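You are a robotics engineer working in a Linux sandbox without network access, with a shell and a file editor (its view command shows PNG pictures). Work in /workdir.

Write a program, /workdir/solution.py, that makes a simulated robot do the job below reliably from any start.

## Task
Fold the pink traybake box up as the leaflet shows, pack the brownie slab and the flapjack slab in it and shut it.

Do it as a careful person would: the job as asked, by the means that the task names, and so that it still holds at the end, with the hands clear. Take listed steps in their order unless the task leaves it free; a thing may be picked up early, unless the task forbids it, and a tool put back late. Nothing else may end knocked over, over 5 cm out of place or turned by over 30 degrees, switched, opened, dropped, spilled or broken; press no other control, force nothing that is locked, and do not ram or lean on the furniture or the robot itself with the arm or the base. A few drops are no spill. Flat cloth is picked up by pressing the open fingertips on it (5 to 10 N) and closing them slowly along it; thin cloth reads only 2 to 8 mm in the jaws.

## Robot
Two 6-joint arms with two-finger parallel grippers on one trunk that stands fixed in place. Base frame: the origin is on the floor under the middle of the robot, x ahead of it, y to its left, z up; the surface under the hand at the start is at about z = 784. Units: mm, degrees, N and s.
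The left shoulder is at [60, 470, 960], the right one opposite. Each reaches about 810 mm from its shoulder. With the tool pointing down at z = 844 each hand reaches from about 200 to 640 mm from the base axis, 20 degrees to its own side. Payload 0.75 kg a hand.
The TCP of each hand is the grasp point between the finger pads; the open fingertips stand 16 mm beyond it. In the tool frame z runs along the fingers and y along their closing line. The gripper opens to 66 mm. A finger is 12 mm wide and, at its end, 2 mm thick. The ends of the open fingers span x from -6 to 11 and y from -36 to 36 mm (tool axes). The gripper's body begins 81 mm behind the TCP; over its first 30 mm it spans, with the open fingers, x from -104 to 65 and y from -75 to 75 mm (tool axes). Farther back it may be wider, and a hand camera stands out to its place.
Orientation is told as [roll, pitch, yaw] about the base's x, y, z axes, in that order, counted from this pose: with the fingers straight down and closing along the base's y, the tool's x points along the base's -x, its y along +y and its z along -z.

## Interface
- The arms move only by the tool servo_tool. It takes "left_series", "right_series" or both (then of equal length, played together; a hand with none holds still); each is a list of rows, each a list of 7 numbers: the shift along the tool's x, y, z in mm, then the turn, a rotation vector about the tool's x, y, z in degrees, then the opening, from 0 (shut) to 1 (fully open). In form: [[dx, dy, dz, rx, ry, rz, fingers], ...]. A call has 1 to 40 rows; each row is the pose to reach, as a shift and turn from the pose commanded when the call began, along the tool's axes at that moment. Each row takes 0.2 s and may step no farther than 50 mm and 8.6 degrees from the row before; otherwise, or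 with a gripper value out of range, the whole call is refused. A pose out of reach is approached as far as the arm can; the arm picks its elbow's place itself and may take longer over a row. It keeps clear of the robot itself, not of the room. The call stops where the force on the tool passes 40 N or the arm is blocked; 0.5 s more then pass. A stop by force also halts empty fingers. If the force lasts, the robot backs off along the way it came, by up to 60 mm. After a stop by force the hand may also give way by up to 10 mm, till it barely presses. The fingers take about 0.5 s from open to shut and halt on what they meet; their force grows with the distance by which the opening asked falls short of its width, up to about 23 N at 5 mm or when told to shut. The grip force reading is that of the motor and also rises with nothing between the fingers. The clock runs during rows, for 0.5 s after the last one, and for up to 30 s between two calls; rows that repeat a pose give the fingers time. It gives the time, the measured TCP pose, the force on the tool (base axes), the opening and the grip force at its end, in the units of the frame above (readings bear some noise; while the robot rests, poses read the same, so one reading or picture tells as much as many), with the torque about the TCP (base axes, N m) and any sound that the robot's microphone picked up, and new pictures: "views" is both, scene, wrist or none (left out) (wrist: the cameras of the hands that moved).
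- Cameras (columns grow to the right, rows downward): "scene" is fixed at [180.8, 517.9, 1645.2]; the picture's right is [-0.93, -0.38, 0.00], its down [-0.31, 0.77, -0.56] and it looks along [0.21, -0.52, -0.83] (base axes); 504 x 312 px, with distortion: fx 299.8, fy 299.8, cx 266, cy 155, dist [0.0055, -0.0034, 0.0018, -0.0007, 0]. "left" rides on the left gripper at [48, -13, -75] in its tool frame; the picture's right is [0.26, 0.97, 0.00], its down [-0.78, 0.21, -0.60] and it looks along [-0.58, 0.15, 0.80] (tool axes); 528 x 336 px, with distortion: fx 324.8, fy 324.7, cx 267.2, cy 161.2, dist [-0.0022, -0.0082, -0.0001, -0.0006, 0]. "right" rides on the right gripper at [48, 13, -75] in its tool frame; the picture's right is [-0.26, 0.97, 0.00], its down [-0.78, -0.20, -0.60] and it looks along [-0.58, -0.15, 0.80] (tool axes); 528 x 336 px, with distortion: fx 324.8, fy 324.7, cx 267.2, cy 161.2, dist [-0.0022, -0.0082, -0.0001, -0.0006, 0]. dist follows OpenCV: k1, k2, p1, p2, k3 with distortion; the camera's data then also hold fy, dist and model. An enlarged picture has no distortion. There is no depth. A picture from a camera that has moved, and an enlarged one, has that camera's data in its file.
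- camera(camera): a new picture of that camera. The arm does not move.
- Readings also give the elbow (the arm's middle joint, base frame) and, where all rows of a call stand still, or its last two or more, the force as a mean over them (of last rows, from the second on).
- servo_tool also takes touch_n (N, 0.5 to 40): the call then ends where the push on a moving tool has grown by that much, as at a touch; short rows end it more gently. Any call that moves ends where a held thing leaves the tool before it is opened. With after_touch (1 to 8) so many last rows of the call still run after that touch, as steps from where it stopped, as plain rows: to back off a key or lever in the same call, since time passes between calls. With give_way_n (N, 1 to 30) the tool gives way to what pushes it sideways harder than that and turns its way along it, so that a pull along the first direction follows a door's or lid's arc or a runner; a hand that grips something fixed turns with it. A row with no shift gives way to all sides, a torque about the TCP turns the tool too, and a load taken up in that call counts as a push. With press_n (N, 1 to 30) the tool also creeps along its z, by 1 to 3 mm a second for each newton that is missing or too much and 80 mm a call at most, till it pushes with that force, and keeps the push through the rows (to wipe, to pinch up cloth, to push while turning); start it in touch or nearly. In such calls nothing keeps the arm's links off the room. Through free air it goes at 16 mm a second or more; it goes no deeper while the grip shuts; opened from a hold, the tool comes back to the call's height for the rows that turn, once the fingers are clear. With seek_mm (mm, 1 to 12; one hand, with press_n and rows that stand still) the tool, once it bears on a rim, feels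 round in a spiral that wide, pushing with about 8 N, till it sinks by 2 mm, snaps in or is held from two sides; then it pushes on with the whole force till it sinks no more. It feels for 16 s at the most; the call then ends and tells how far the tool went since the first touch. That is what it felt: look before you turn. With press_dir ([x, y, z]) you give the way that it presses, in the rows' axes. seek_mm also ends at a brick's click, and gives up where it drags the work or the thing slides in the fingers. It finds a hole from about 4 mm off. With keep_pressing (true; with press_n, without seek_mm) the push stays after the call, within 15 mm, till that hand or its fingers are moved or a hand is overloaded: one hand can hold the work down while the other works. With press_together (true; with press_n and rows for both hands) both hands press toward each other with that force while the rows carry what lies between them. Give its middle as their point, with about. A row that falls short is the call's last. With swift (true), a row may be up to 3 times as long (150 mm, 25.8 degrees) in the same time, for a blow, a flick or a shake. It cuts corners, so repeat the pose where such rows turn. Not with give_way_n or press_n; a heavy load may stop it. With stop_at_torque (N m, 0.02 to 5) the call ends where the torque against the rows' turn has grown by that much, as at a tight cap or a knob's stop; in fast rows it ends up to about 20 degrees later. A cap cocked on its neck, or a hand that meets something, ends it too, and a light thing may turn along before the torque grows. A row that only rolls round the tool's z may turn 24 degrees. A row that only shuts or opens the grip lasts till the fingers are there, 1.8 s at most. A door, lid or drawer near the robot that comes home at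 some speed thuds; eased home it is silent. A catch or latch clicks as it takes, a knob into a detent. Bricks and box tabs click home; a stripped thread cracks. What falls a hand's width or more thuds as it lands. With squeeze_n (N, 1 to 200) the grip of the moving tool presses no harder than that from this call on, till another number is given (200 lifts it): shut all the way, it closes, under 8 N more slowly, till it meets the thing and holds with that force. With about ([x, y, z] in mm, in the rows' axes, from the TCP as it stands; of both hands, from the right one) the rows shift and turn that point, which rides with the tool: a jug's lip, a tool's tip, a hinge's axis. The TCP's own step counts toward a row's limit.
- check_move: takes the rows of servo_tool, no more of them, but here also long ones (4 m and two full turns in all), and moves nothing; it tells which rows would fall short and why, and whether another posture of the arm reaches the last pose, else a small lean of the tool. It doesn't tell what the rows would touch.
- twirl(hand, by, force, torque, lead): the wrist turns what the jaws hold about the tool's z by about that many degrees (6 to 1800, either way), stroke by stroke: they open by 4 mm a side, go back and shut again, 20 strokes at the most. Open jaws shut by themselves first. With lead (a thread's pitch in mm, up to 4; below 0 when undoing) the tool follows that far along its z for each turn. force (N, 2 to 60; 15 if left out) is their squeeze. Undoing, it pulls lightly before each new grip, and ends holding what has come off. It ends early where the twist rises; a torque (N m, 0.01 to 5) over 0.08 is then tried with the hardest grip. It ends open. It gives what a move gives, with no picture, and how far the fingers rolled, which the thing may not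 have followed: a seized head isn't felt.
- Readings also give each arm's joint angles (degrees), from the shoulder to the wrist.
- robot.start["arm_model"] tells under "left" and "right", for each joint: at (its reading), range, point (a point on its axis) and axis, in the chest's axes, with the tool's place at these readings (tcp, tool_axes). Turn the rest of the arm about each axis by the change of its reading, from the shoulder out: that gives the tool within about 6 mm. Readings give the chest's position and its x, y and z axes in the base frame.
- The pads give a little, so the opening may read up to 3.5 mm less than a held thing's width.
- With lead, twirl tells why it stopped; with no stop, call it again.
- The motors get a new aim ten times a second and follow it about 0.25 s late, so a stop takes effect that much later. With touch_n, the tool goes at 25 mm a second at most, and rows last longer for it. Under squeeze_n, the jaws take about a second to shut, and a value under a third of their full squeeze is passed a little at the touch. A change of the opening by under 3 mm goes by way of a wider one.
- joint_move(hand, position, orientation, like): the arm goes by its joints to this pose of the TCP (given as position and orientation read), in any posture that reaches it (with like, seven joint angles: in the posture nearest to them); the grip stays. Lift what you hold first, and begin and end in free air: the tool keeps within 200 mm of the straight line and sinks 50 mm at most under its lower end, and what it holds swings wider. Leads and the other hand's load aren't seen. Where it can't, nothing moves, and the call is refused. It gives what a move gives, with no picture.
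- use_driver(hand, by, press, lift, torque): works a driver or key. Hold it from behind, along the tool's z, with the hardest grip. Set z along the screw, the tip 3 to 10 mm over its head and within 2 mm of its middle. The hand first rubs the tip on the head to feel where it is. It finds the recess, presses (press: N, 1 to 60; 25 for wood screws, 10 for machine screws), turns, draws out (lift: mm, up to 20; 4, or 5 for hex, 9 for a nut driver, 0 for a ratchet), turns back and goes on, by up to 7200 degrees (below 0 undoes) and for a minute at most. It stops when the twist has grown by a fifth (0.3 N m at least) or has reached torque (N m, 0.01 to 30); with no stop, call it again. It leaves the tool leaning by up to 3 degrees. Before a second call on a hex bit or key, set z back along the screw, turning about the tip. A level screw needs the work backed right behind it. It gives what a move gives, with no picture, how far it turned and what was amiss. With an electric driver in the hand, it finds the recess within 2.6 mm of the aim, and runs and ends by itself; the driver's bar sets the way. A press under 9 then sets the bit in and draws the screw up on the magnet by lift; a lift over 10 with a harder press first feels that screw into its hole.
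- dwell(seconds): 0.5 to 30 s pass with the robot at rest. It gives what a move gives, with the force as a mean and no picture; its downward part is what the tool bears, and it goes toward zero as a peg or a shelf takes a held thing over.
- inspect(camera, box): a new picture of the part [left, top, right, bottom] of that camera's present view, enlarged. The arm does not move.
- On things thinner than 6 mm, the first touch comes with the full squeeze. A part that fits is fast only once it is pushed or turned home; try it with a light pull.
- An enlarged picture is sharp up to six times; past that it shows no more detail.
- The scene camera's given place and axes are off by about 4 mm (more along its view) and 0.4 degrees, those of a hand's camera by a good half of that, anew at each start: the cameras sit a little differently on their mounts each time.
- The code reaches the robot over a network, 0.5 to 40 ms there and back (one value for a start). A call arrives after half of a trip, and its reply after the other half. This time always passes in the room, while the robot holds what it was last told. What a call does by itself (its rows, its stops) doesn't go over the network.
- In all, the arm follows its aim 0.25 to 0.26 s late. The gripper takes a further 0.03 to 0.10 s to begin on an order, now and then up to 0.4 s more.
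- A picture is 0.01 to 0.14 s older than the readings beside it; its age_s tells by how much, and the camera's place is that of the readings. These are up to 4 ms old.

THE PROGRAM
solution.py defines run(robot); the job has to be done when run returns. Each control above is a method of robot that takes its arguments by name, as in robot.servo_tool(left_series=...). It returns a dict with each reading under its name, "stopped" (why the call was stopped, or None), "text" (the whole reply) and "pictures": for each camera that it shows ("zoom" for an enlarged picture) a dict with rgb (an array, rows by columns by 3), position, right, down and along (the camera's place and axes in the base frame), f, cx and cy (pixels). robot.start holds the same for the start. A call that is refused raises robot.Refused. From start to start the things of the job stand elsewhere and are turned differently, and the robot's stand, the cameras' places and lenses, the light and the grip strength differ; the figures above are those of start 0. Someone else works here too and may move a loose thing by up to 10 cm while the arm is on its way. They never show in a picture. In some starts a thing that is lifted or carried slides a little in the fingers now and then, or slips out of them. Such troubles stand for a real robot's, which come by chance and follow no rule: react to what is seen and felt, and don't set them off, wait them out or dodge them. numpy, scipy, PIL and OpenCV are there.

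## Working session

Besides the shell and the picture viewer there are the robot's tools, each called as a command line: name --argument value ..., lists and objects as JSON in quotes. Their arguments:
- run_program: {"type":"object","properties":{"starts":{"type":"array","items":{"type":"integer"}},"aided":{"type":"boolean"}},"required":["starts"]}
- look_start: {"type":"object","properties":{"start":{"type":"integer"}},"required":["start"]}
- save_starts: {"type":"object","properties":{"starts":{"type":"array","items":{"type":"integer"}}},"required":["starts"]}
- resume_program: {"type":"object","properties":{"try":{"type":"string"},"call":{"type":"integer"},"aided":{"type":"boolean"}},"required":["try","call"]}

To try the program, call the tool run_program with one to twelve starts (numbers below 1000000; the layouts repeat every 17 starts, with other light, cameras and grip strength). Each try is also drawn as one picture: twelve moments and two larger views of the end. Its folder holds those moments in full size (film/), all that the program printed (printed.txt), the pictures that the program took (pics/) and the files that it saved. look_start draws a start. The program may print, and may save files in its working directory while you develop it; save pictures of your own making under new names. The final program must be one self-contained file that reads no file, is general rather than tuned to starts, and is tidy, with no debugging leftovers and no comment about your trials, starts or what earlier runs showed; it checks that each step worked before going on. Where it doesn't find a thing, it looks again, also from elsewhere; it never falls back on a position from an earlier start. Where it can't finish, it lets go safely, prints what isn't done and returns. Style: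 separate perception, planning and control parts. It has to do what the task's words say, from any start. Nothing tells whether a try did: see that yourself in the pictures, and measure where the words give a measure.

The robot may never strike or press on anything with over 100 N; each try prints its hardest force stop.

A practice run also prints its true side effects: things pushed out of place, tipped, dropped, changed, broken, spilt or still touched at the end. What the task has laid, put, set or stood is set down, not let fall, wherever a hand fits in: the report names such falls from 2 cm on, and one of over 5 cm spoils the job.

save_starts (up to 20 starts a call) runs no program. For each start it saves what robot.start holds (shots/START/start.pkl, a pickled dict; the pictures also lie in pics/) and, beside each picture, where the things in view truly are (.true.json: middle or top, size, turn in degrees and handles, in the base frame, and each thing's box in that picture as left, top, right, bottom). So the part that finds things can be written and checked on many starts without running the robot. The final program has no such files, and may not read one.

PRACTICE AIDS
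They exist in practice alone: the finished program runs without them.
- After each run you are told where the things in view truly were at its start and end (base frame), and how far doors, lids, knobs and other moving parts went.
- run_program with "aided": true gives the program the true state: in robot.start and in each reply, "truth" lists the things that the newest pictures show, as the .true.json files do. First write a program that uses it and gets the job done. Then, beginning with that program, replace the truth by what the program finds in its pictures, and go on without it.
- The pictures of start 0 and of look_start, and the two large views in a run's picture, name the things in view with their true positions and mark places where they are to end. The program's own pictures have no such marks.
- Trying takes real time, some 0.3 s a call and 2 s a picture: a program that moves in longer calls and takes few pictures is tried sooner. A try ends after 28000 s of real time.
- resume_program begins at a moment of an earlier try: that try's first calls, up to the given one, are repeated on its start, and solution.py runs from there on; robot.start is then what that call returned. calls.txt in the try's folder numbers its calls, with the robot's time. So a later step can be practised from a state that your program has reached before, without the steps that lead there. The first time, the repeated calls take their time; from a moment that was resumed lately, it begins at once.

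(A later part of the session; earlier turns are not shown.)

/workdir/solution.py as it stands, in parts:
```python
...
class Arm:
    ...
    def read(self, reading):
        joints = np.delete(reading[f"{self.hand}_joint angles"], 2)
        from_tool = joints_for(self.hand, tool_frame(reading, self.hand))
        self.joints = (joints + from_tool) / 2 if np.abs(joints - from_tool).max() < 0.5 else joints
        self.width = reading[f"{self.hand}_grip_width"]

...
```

```bash
cd /workdir && sed -n 301,600p src/e_job.py; cat dev/harness.py; cat mk.py; cat oo.sh
```

```text
    def fold_sides(self):
        for side in SIDES:
            self.fold(f"{side} side", side_fold, HOLD_BASE, 151, 12, good=86)

    def fold_ears(self):
        for side in ("far", "near"):
            self.fold(f"{side} back ear", ear_fold, HOLD_BASE, 162, 9, good=83)
        for side in SIDES:
            self.fold(f"{side} front ear", ear_fold, HOLD_FRONT_WALL[side], 160, 8, good=76)

    def right_sides(self):
        names = ("far side", "near side")

        def act(_):
            self.keep_in_place()
            self.hold("right", HOLD_FRONT_WALL["far"])
            for name in names:
                self.stroke("left", side_nudge(name), 0.5)
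                self.angles[name] = 89.0
            self.hover("left", vantage(0))
            self.look(*names)

        self.angles.update({name: min(self.angles[name], 85) for name in names})
        self.ensure("set the sides upright", lambda: min(map(self.angles.get, names)) > 86, act,
                    enough=lambda: min(map(self.angles.get, names)) > 78, tries=2)

    def raise_front(self):
        def act(_):
            self.start_crease("inner wall")
            self.keep_in_place()
            self.hold("left", HOLD_TRAY)
            self.stroke("right", front_raise(self.angles), 8)
            self.angles.update(zip(FRONT, (50, 1, 12)))
            self.look(*FRONT)

        self.ensure("raise the front wall", lambda: self.angles["front wall"] > 35, act)

    def lock_front(self):
        self.bring_to(work_place((70, 115), 112, self.slabs.values()))
        self.ensure("lock the inner wall's tabs", lambda: self.locked, self.roll_front, tries=4)

    def roll_front(self, attempt):
        self.keep_in_place()
        self.hold("left", HOLD_BACK_WALL)
        self.rig.clicks = 0
        over_wall = wall_squeeze(2, 22).shifted(y=4)
        if self.angles["front wall"] < 83:
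            start, *path = front_roll(self.angles)
            self.hover("right", start.shifted(y=-25))
            self.move("right", start.shifted(y=-20), start)
            self.rig.settle("right")
            self.move("right", *path, step=10)
            self.angles.update(zip(FRONT, (60, 55, 55)))
        else:
            self.hover("right", over_wall.opened(50).shifted(y=10))
            self.move("right", over_wall.opened(50).shifted(y=10))
        self.move("right", over_wall, wall_squeeze(6, 12))
        for _ in range(3):
            # Rocking takes the tabs over the base to their slots; sliding down then draws them in.
            self.move("right", wall_squeeze(14), wall_squeeze(14), wall_squeeze(-2), squeeze_n=200)
            self.move("right", wall_squeeze(0), squeeze_n=12)
            self.move("right", wall_squeeze(0).pressing(19))
            if self.rig.clicks >= 2:
                self.angles.update(LOCKED)
                break
            self.move("right", *[wall_squeeze(0, 16)] * 2)
        self.move("right", *[self.pose("right").pressing(0).opened(30)] * 2, squeeze_n=200)
        self.rise("right")
        self.look(*FRONT[:1 if self.rig.clicks >= 2 else 3])
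        if self.angles["front wall"] > 83 and (self.rig.clicks >= 2 or attempt):
            self.fixed = LOCKED
            self.angles.update(LOCKED)

    # ---- packing ----

    def pack(self):
        for name, farthest in zip(SLABS, (115, 85)):
            waiting = [slab for other, slab in self.slabs.items() if not self.packed(other)]
            self.place = work_place((70, farthest), 112, waiting)
            self.ensure(f"pack the {name}", lambda: self.packed(name), lambda _: self.pack_slab(name), tries=6)

    def packed(self, name):
        return name in self.slabs and in_berth(name, self.frame.inverse().times(self.slabs[name]))

    def sight_slab(self, name, expected):
        """Where the right hand's camera shows a lying slab; it should be near where it is expected."""
        picture = self.eyes.hand("right")
        slab = fit_slab(picture, name, expected, 0.45) or find_slab(picture, name)
        if not slab:
            raise Trouble(f"the {name} isn't where it was")
        height = TABLE_Z + CARD * in_tray(self.frame, slab)
        return Frame(vec(*slab.p[:2], height), about_z(expected.yaw + wrap(slab.yaw - expected.yaw, 180)))

    def sight_from_above(self, name, expected, grip):
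        self.hover("right", sighting(grip).placed(self.frame.inverse().times(expected)))
        return self.sight_slab(name, expected)

    def pack_slab(self, name):
        self.slabs.pop(name, None)
        self.bring_to(self.place, 1.4)
        self.make_way("right", 50)
        slab = self.look_around(lambda picture: find_slab(picture, name))
        if not slab:
            raise Trouble(f"the {name} isn't to be seen")
        for _ in range(3):
            carry = slab_carry(slab, self.frame.times(BERTH[name]))
            to_box = carry.margin > 4 or in_tray(self.frame, slab)
            if not to_box:
                carry = slab_fetch(slab, self.frame, self.slabs.values())
            slab = self.sight_from_above(name, carry.frames[0], carry.grip)
            if off_place(slab, carry.frames[0]) < 1.5:
                grip = self.pick_up(name, slab, carry.grip)
                self.set_down(name, grip, None if to_box else carry.frames[-1])
                return

    def pick_up(self, name, slab, grip):
        """Takes a slab in the right hand; gives the hand's pose in the slab's frame."""
        wide, gap = grip.opened(SLAB[0] + 8 if in_tray(self.frame, slab) else OPEN), SLAB[0] - 13
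        self.rig.move(right=[wide.shifted(z=z).placed(slab) for z in (40, 26)])
        self.rig.settle("right")
        seen = self.sight_slab(name, slab)
        if off_place(seen, slab) > 1.5:
            raise Trouble(f"the {name} has been moved")
        self.rig.move(right=[wide.shifted(z=z).placed(seen) for z in (22, 0)], step=12)
        self.rig.grasp("right", gap, self.GENTLE)
        self.check_grip(name)
        return Pose(seen.into(self.rig.arms["right"].tips.p) * (0, 1, 1), grip.R, gap)

    def check_grip(self, name):
        arm = self.rig.arms["right"]
        self.rig.carrying = arm.pose.gap + 3 < arm.width < SLAB[0] + 4
        if not self.rig.carrying:
            raise Trouble(f"the {name} isn't in the jaws")

    def held_at(self, grip):
        return self.rig.arms["right"].tips.times(Frame(grip.p, grip.R).inverse())

    def set_down(self, name, grip, place):
        """Takes the held slab to a place on the table or, with none given, to its berth; failing that, back."""
        start = self.held_at(grip)
        self.look()
        place = place or self.frame.times(BERTH[name])
        for goal in (place, place, Frame(start.p, about_z(start.yaw))):
            try:
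                self.carry(name, grip, goal)
                break
            except Trouble as trouble:
                print(f"Trouble while carrying the {name}: {trouble}")
                self.rig.wait(1.5)
                self.check_grip(name)
        self.rig.release("right", SLAB[0] + 5 - self.rig.arms["right"].width)
        self.slabs[name] = self.sight_from_above(name, goal, grip)
        self.look()

    def carry(self, name, grip, place):
        """Carries the held slab, no higher than need be, looks whether it has slid in the jaws, and lowers it."""
        frames = slab_way(self.held_at(grip), place, self.frame)
        self.rig.move(right=[grip.placed(frame) for frame in frames])
        self.rig.settle("right")
        self.check_grip(name)
        held = self.held_at(grip)
        seen = fit_slab(self.eyes.hand("right"), name, held, 0.3)
        if seen and abs(slid := held.into(seen.p)[1]) > 3:
            grip = grip.shifted(y=-slid)
        self.rig.move(right=[grip.shifted(z=z).placed(place) for z in (frames[-1].p[2] - place.p[2], 24)], step=15)
        self.rig.settle("right")
        self.rig.move(right=[grip.pressing(2.5).placed(place)], step=8)

    # ---- shutting ----

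    def fold_lid_panels(self):
        self.bring_to(Frame.on_table(405, -35, 0))
        for name in ("near wing", "far wing", "flap"):
            self.start_crease(name)
        for side in SIDES:
            self.fold(f"{side} wing", wing_fold, HOLD_LID, 160, 10, good=87)
        self.fold("flap", flap_fold, HOLD_LID, 110, 8, good=52)

    def raise_back(self):
        ears = [f"{side} back ear" for side in SIDES]

        def act(attempt):
            self.keep_in_place()
            self.grip_wall()
            if self.angles["back wall"] < 15:
                self.hover("left", vantage(110))
                self.look(*ears)
                for name in ears:
                    if self.angles[name] < 83 or attempt:
                        self.stroke("left", ear_nudge(name), 0.5)
            if slope("lid", self.angles) < 4:
                self.lift_lid()
            self.stroke("left", back_raise(self.angles), 10)
            self.angles.update(zip(BACK, (42, 9)))
            self.look(*BACK)

        self.ensure("raise the back wall and lid", lambda: self.angles["back wall"] > 33, act)

    def lift_lid(self):
        """Lifts the lid by its flap, so that its edge stays off the table."""
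        path = flap_lift(self.angles)
        start = path[0].opened(40)
        self.hover("left", start.shifted(*(-40 * start.R[:, 2])))
        self.move("left", start.shifted(*(-40 * start.R[:, 2])), start, step=15)
        self.move("left", path[0], path[0])
        self.move("left", *path, step=15)
        self.rig.wait(3)
        self.move("left", *[path[-1].opened(OPEN)] * 3)
        self.angles["lid"] = 8.0
        self.look(*BACK)

    def is_shut(self):
        return slope("lid", self.angles) > 173 and self.angles["back wall"] > 80 and self.angles["flap"] > 40

    def shut(self):
        def act(_):
            self.keep_in_place()
            self.lower_lid()
            self.tuck_flap()
            self.press_lid()

        self.ensure("shut the lid", self.is_shut, act)

    def lower_lid(self):
        brace = front_brace()
        self.rise("right")
        self.rig.swing(right=brace.shifted(y=-25, z=35).placed(self.frame))
        self.move("right", brace.shifted(y=-8))
        start = {"back wall": np.clip(self.angles["back wall"] - 4, 38, 86), "lid": self.angles["lid"]}
        stages = blend(start, {"back wall": 90, "lid": max(20, start["lid"])}, {"lid": 60}, step=8)
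        path = [lid_hold(stage["lid"], stage["back wall"]) for stage in stages]
        self.hover("left", path[0].shifted(y=150, z=100))
        self.move("left", path[0].shifted(y=130, z=100), path[0].shifted(y=60, z=25), path[0])
        self.rig.settle(*HANDS)
        self.move_both(path, [front_brace(max(0, -pose.force[1] - 1)) for pose in path], step=8)
        self.move("right", brace.shifted(y=-12))
        self.angles.update(stages[-1])
        self.sees("lid", "flap")

    def tuck_flap(self):
        lid, flap = slope("lid", self.angles) - 90, self.angles["flap"]
        start = flap_tuck(lid, flap - 22, 0)
        self.move("right", front_brace().shifted(y=-35), start.shifted(y=-40), start)
        self.rig.settle("right")
        steps = np.linspace(0, 1, 7)
        self.move_both([lid_hold(60, brace=3.5 * t) for t in steps],
                       [flap_tuck(lid + t * (62 - lid), flap + t * (110 - flap), 4.5 * t) for t in steps], step=5)
        self.move_both([lid_hold(a, brace=3.5) for a in (65, 70, 75)], [flap_tuck(a, 110, 4.5) for a in (65, 70, 75)], step=5)
        self.move_both([lid_hold(76)] * 2, [flap_tuck(75, 100, 0), flap_tuck(75, 100, 0).shifted(y=-25, z=12)], step=8)

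    def press_lid(self):
        self.move("left", *[lid_hold(a) for a in (80, 85, 90)], lid_hold(90).pressing(11), step=5)
        self.rig.wait(12)
        self.move("left", lid_hold(90).pressing(0), lid_hold(90).pressing(0).shifted(y=6, z=15), step=4)
        self.angles.update(dict.fromkeys(BACK, 90.0))
        self.move("left", self.pose("left").shifted(y=90, z=130))
        self.park("right")
        self.hover("left", vantage(0, 250))
        self.rig.wait(5)
        self.look(*BACK)


def run(robot):
    job = Job(robot)
    stages = [
        ("the box isn't folded up", (job.survey, job.square_up, job.start_creases, job.fold_sides, job.fold_ears,
                                     job.right_sides, job.raise_front, job.lock_front)),
        ("the slabs aren't both packed", (job.pack,)),
        ("the lid isn't shut", (job.fold_lid_panels, job.raise_back, job.shut)),
    ]
    try:
        while stages:
            for step in stages[0][1]:
                step()
            del stages[0]
        print("The box is folded, packed and shut.")
    except (Failure, Trouble) as failure:
        print(f"Not done ({failure}): {', '.join(undone for undone, _ in stages)}.")
    finally:
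        job.back_off()


# ---------------- dev harness ----------------
from scipy.optimize import least_squares
import pickle, base64, zlib, sys, traceback
np.set_printoptions(precision=1, suppress=True, linewidth=200)
LOG = []; CKPT = {}
def freeze(x):
    if isinstance(x, Proxy): return ('@robot',)
    if isinstance(x, tuple) and hasattr(x, '_fields'): return ('@nt', type(x).__name__, [freeze(v) for v in x])
    if isinstance(x, dict): return {k: freeze(v) for k, v in x.items() if k not in ('pictures', 'truth')}
    if isinstance(x, list): return [freeze(v) for v in x]
    if type(x).__name__ in globals() and hasattr(x, '__dict__'): return ('@ob', type(x).__name__, freeze(x.__dict__))
    return x
def thaw(x, robot):
    if isinstance(x, tuple) and x and isinstance(x[0], str):
        if x[0] == '@robot': return robot
        if x[0] == '@nt': return globals()[x[1]](*[thaw(v, robot) for v in x[2]])
        if x[0] == '@ob':
            o = object.__new__(globals()[x[1]]); o.__dict__.update(thaw(x[2], robot)); return o
    if isinstance(x, dict): return {k: thaw(v, robot) for k, v in x.items()}
    if isinstance(x, list): return [thaw(v, robot) for v in x]
    return x
def tname(n): return n.replace('pink traybake box ', '').replace('pink traybake box', 'base').replace('left', 'near').replace('right', 'far').replace('lid ', '')
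def short(n): return ''.join(w[0] for w in n.split()).upper() if n not in ('flap', 'front wall') else n[:2].upper()
CENTRE = {'base': (0, 0), 'near front ear': (-111, -102.7), 'far front ear': (111, -102.7), 'near back ear': (-111, 102.6), 'far back ear': (111, 102.6), 'inner wall': (0, -171.8), 'wall top': (0, -139.1), 'front wall': (0, -106.2), 'near side': (-111.1, 0), 'far side': (111.1, 0), 'near wing': (-99.4, 210.7), 'far wing': (99.4, 210.7), 'back wall': (0, 106.2), 'lid': (0, 207.3), 'flap': (0, 303.5)}
def true_state(truth, old):
    T = {tname(t['name']): t for t in truth}
    ang = {n: T[n]['now'] if n in T and 'now' in T[n] else old.get(n, 0.) for n in PANELS if n != 'base'}
    F = panel_frames(ang); ns = [n for n in CENTRE if n in T]
    if len(ns) < 3: return None, ang, T
    a = np.array([complex(*F[n].out([*CENTRE[n], 1.4])[:2]) for n in ns]); b = np.array([complex(*T[n]['centre'][:2]) for n in ns])
    r = np.sum((b - b.mean()) * np.conj(a - a.mean())); r /= abs(r); c = b.mean() - r * a.mean()
    x = [c.real, c.imag, np.degrees(np.angle(r))]
    miss = [n for n in ang if n not in T and any(PANELS[m].parent == n or PANELS.get(PANELS[m].parent or 'base').parent == n for m in ns)]
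    if miss:
        def res(v):
            F = panel_frames({**ang, **dict(zip(miss, v[3:]))}); B = Frame.on_table(*v[:3])
            return np.r_[np.concatenate([B.out(F[n].out([*CENTRE[n], 1.4])) - T[n]['centre'] for n in ns]), 0.01 * (v[3:] - [ang[n] for n in miss])]
        x = least_squares(res, x + [ang[n] for n in miss]).x; ang.update(zip(miss, x[3:]))
    return Frame.on_table(*x[:3]), ang, T
def pose_text(f): return '(%.0f %.0f %.1f)' % (*f.p[:2], f.yaw)
class Proxy:
    def __init__(s, robot, n): s._r = robot; s.n = n; s.start = robot.start; s.Refused = robot.Refused; s.job = None; s.tag = ''; s.truth = {}
    def __getattr__(s, name):
        def call(**kw):
            r = getattr(s._r, name)(**kw); s.n += 1
            if name not in ('camera', 'inspect'): s.truth = {}
            s.truth.update({t['name']: t for t in r.get('truth') or [] if r.get('pictures')})
            LOG.append({'n': s.n, 'tag': s.tag, 'call': name, 'kw': kw, 'r': dict(r), 'at': where()})
            if r.get('heard'): print('  SOUND', s.n, r['heard'])
            if r.get('stopped') or 'out of reach' in r.get('text', ''): print('  STOP', s.n, where(), [l[:110] for l in r['text'].split('\n') if 'reach' in l or 'stopped' in l])
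            return r
        return call
def where(): return '/'.join([f.name for f in traceback.extract_stack() if f.name in vars(Job) or f.name in ('stroke', 'hold', 'grip_wall', 'hover', 'rise', 'back_off', 'settle')][-3:])
def truth_now(job):
    tr = list(job.rig.robot.truth.values())
    if not tr: return None, None, {}
    box, ang, T = true_state(tr, job.__dict__.setdefault('true_angles', {})); job.true_angles = ang
    return box and job.__dict__.get('gauge', Frame(np.zeros(3), np.eye(3))).times(box), ang, T
def peek(job):
    old = dict(job.__dict__.get('true_angles', {})); job.eyes.scene(job.frame.out(box_corners(job.angles))); box, ang, T = truth_now(job)
    if box: print('  %d peek %s %s' % (job.rig.robot.n, pose_text(box), ' '.join('%s=%.0f' % (short(n), a) for n, a in ang.items() if abs(a - old.get(n, 0)) > 1)))
_follow = follow; JOB = []
def follow(box, pictures, changed):
    frames = [p.frame for p in pictures]; r = _follow(box, pictures, changed)
    if not JOB or 'find_blank' in where(): return r
    job = JOB[0]; old = dict(job.__dict__.get('true_angles', {})); tb, ang, T = truth_now(job); n = job.rig.robot.n
    LOG[-1]['look'] = freeze(dict(box=box, frames=frames, changed=changed, true=(tb and Box(tb, ang)), got=r and r.box))
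    if not r: print('  %d LOST' % n); return Fit(Box(tb, {c: ang[c] if c in T else box.angles[c] for c in CREASES}), 0, 0, 0) if USE_TRUTH and tb else r
    f, a = r.box; sd = dict(zip(CREASES, np.sqrt(np.diag(r.covariance))[3:])); o = ''
    if tb:
        e = np.r_[(f.p - tb.p)[:2], wrap(f.yaw - tb.yaw)]
        if np.abs(e * (1, 1, 2)).max() > 2.5: o += ' ERR%s' % e
        for c in CREASES:
            if c in changed[-1:] or abs(ang[c] - old.get(c, 0)) > 3 or (abs(a[c] - ang[c]) > 5 and c not in job.fixed and c in T and (c in changed or abs(a[c] - box.angles[c]) > 2)):
                o += ' %s=%.0f%s' % (short(c), ang[c], '' if c in T else '?') + ('(%+.0f~%.0f)' % (a[c] - ang[c], sd[c]) if abs(a[c] - ang[c]) > 2.5 and c not in job.fixed else '')
    else: o += ''.join(' %s=%.0f~%.0f' % (short(c), a[c], sd[c]) for c in CREASES if c in changed or abs(a[c] - box.angles[c]) > 4)
    if r.matched.sum() < 0.65 * r.shown.sum(): o += ' poor%d/%d' % (r.matched.sum(), r.shown.sum())
    if off_place(f, job.__dict__.get('told', Frame.on_table(0, 0, 0))) > 0.5: o = ' ' + pose_text(f) + o; job.told = f
    if o: print('  %d %s%s' % (n, where().split('/')[-1][:8], o))
    if USE_TRUTH and tb: r = r._replace(box=Box(f if np.abs(e * (1, 1, 2)).max() < 4 else tb, {c: ang[c] if c in T and abs(ang[c] - a[c]) > 4 else a[c] for c in CREASES}))
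    return r
_calibrate = calibrate
def calibrate(views, blanks, models):
    m, b, v = _calibrate(views, blanks, models)
    if JOB:
        job = JOB[0]; job.__dict__.pop('gauge', None); tb = truth_now(job)[0]
        if tb: job.gauge = b[-1].frame.times(tb.inverse())
        print('  cal %d+%d/%d' % (*[sum(x.hand == h for x in v) for h in HANDS], len(views)), pose_text(b[-1].frame), tb and np.r_[(b[-1].frame.p - tb.p)[:2], b[-1].frame.yaw - tb.yaw])
        LOG[-1]['cal'] = freeze(dict(models=m, blanks=b))
    return m, b, v
_fit_slab = fit_slab
def fit_slab(picture, name, slab, least=0.4):
    f = _fit_slab(picture, name, slab, least)
    if JOB:
        job = JOB[0]; t = job.rig.robot.truth.get(name + ' slab'); LOG[-1]['slab'] = freeze(dict(frame=picture.frame, name=name, slab=slab, got=f))
        o = 'none' if not f else pose_text(job.frame.inverse().times(f))
        if t and f:
            g = job.gauge.times(Frame(np.array(t['centre']) - 9 * EZ, about_z(t['yaw'] - 90))); e = np.r_[f.p - g.p, wrap(f.yaw - g.yaw, 180)]
            if np.abs(e).max() > 2.5 or t.get('tilt', 0) > 3: o += ' ERR%s tilt %s' % (e, t.get('tilt'))
            elif 'set_down' not in where(): return f
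        print('  %d %s %s %s' % (job.rig.robot.n, where().split('/')[-1][:8], name[0], o))
    return f
_move = Rig.move
TRACE = []
def noisy_move(rig, left=None, right=None, **k):
    n = max(len(left or []), len(right or [])); job = JOB[0]
    if n > 1 and not DRY and where().split('/')[-1] in TRACE and 'swing' not in {f.name for f in traceback.extract_stack()}:
        for i in range(n):
            _move(rig, left and [left[min(i, len(left) - 1)]], right and [right[min(i, len(right) - 1)]], **k)
            for h, p in zip(HANDS, (left, right)):
                a = rig.arms[h]
                if p: print('  %s%s e%s' % (h[0], job.frame.into(a.tips.p).round().astype(int), ((a.tips.p - a.pose.p) @ job.frame.R).round().astype(int)), end='')
            peek(job)
        return
    _move(rig, left, right, **k)
    if DRY: return
    LOG[-1]['arms'] = {h: dict(p=job.frame.into(a.tips.p), e=(a.tips.p - a.pose.p) @ job.frame.R, F=a.pose.force @ job.frame.R, w=a.width) for (h, a), p in zip(rig.arms.items(), (left, right)) if p}
    for h, a in LOG[-1]['arms'].items():
        if np.abs(a['e']).max() > VERBOSE and a['p'][2] < 140: print('  %d %s %s %s err %s w%.0f' % (rig.robot.n, where().split('/')[-1][:8], h[0], a['p'].round().astype(int), a['e'].round().astype(int), a['w']))
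Rig.move = noisy_move
USE_TRUTH = False; DRY = False; VERBOSE = 12; BLOB = None
ALL = 'survey square_up start_creases fold_sides fold_ears right_sides raise_front lock_front pack fold_lid_panels raise_back shut back_off'.split(); STEPS = ALL
def run(robot):
    so = sys.stdout
    if not DRY: sys.stdout = open('out.txt', 'w', 1)
    try:
        if BLOB:
            n, st = pickle.loads(zlib.decompress(base64.b64decode(BLOB))); rb = Proxy(robot, n); job = thaw(st, rb)
            if 'fixed' not in job.__dict__: job.fixed = LOCKED if job.__dict__.pop('locked') else {}; job.angles.update(job.fixed)
        else:
            rb = Proxy(robot, 0); job = Job(rb)
        JOB[:] = [job]
        for step in STEPS:
            name = step if isinstance(step, str) else step.__name__; rb.tag = name
            print('==', name, rb.n, 't%.0f' % job.rig.reply['clock'])
            getattr(job, step)() if isinstance(step, str) else step(job)
            if not DRY: v = job.views; job.views = []; CKPT[name] = (rb.n, freeze(job)); job.views = v
        print('== end', rb.n, 't%.0f' % job.rig.reply['clock'])
    except Exception as e:
        print('EXC', repr(e), [(f.name, f.lineno) for f in traceback.extract_tb(e.__traceback__)][1:])
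        if not DRY: peek(job)
    finally:
        if not DRY: pickle.dump(LOG, open('log.pkl', 'wb')); pickle.dump(CKPT, open('ckpt.pkl', 'wb')); sys.stdout.close(); sys.stdout = so
"""mk.py EXP.py [RUN STEP] : build a dev solution.py (optionally resuming after STEP of RUN)"""
import sys,glob,pickle,base64,zlib,numpy as np
s=''.join(open(f).read() for f in sorted(glob.glob('/workdir/src/*.py')))+open('/workdir/dev/harness.py').read()
if len(sys.argv)>2:
    r=sys.argv[2].split('_')+['*']; d=glob.glob('/workdir/runs/%03d_start%s'%(int(r[0]),r[1]))[0]; c=pickle.load(open(d+'/ckpt.pkl','rb'))[sys.argv[3]]
    s+='BLOB=%r\n'%base64.b64encode(zlib.compress(pickle.dumps(c))); print('resume',d.split('/')[-1],'call',c[0])
open('/workdir/solution.py','w').write(s+open(sys.argv[1]).read()); compile(s,'s','exec')
# oo.sh RUN [grep -v pattern] : compact outputs of all starts of a run
for d in /workdir/runs/$(printf %03d $1)_start*; do echo "## $(basename $d)"; python3 - $d/out.txt "${2:-}" "${3:-}" <<'P'
import sys,re
s=open(sys.argv[1]).read()
if sys.argv[2]: s=s[s.find('== '+sys.argv[2]):] if '== '+sys.argv[2] in s else ''
if sys.argv[3] and '== '+sys.argv[3] in s: s=s[:s.find('== '+sys.argv[3])]
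s=re.sub(r"STOP (\d+) \S*/(\w+) \['stopped in row \d+ \((\w)\w+ hand\): (.{0,32}).*",r'STOP \1 \2 \3 \4',s)
s=re.sub(r'== (\w{1,9})\w* (\d+) t\d+',r'=\1',s).replace('Trouble while trying to','TROUBLE').replace('check_cr ','').replace('the held thing left the tool; th','left')
s=re.sub(r'\n +',' |',s); s=re.sub(r'\n=',' =',s); s=re.sub(r' +',' ',s); s=re.sub(r'\.0\b','',s).replace('[ ','[').replace(', ',' ')
print(s.strip())
P
done
```

```bash
cd /workdir && cat src/*.py > solution.py && python3 -c "import ast;ast.parse(open('solution.py').read());print('ok')" && mkdir -p keep/r50 && cp src/*.py keep/r50/
```

```text
ok
```

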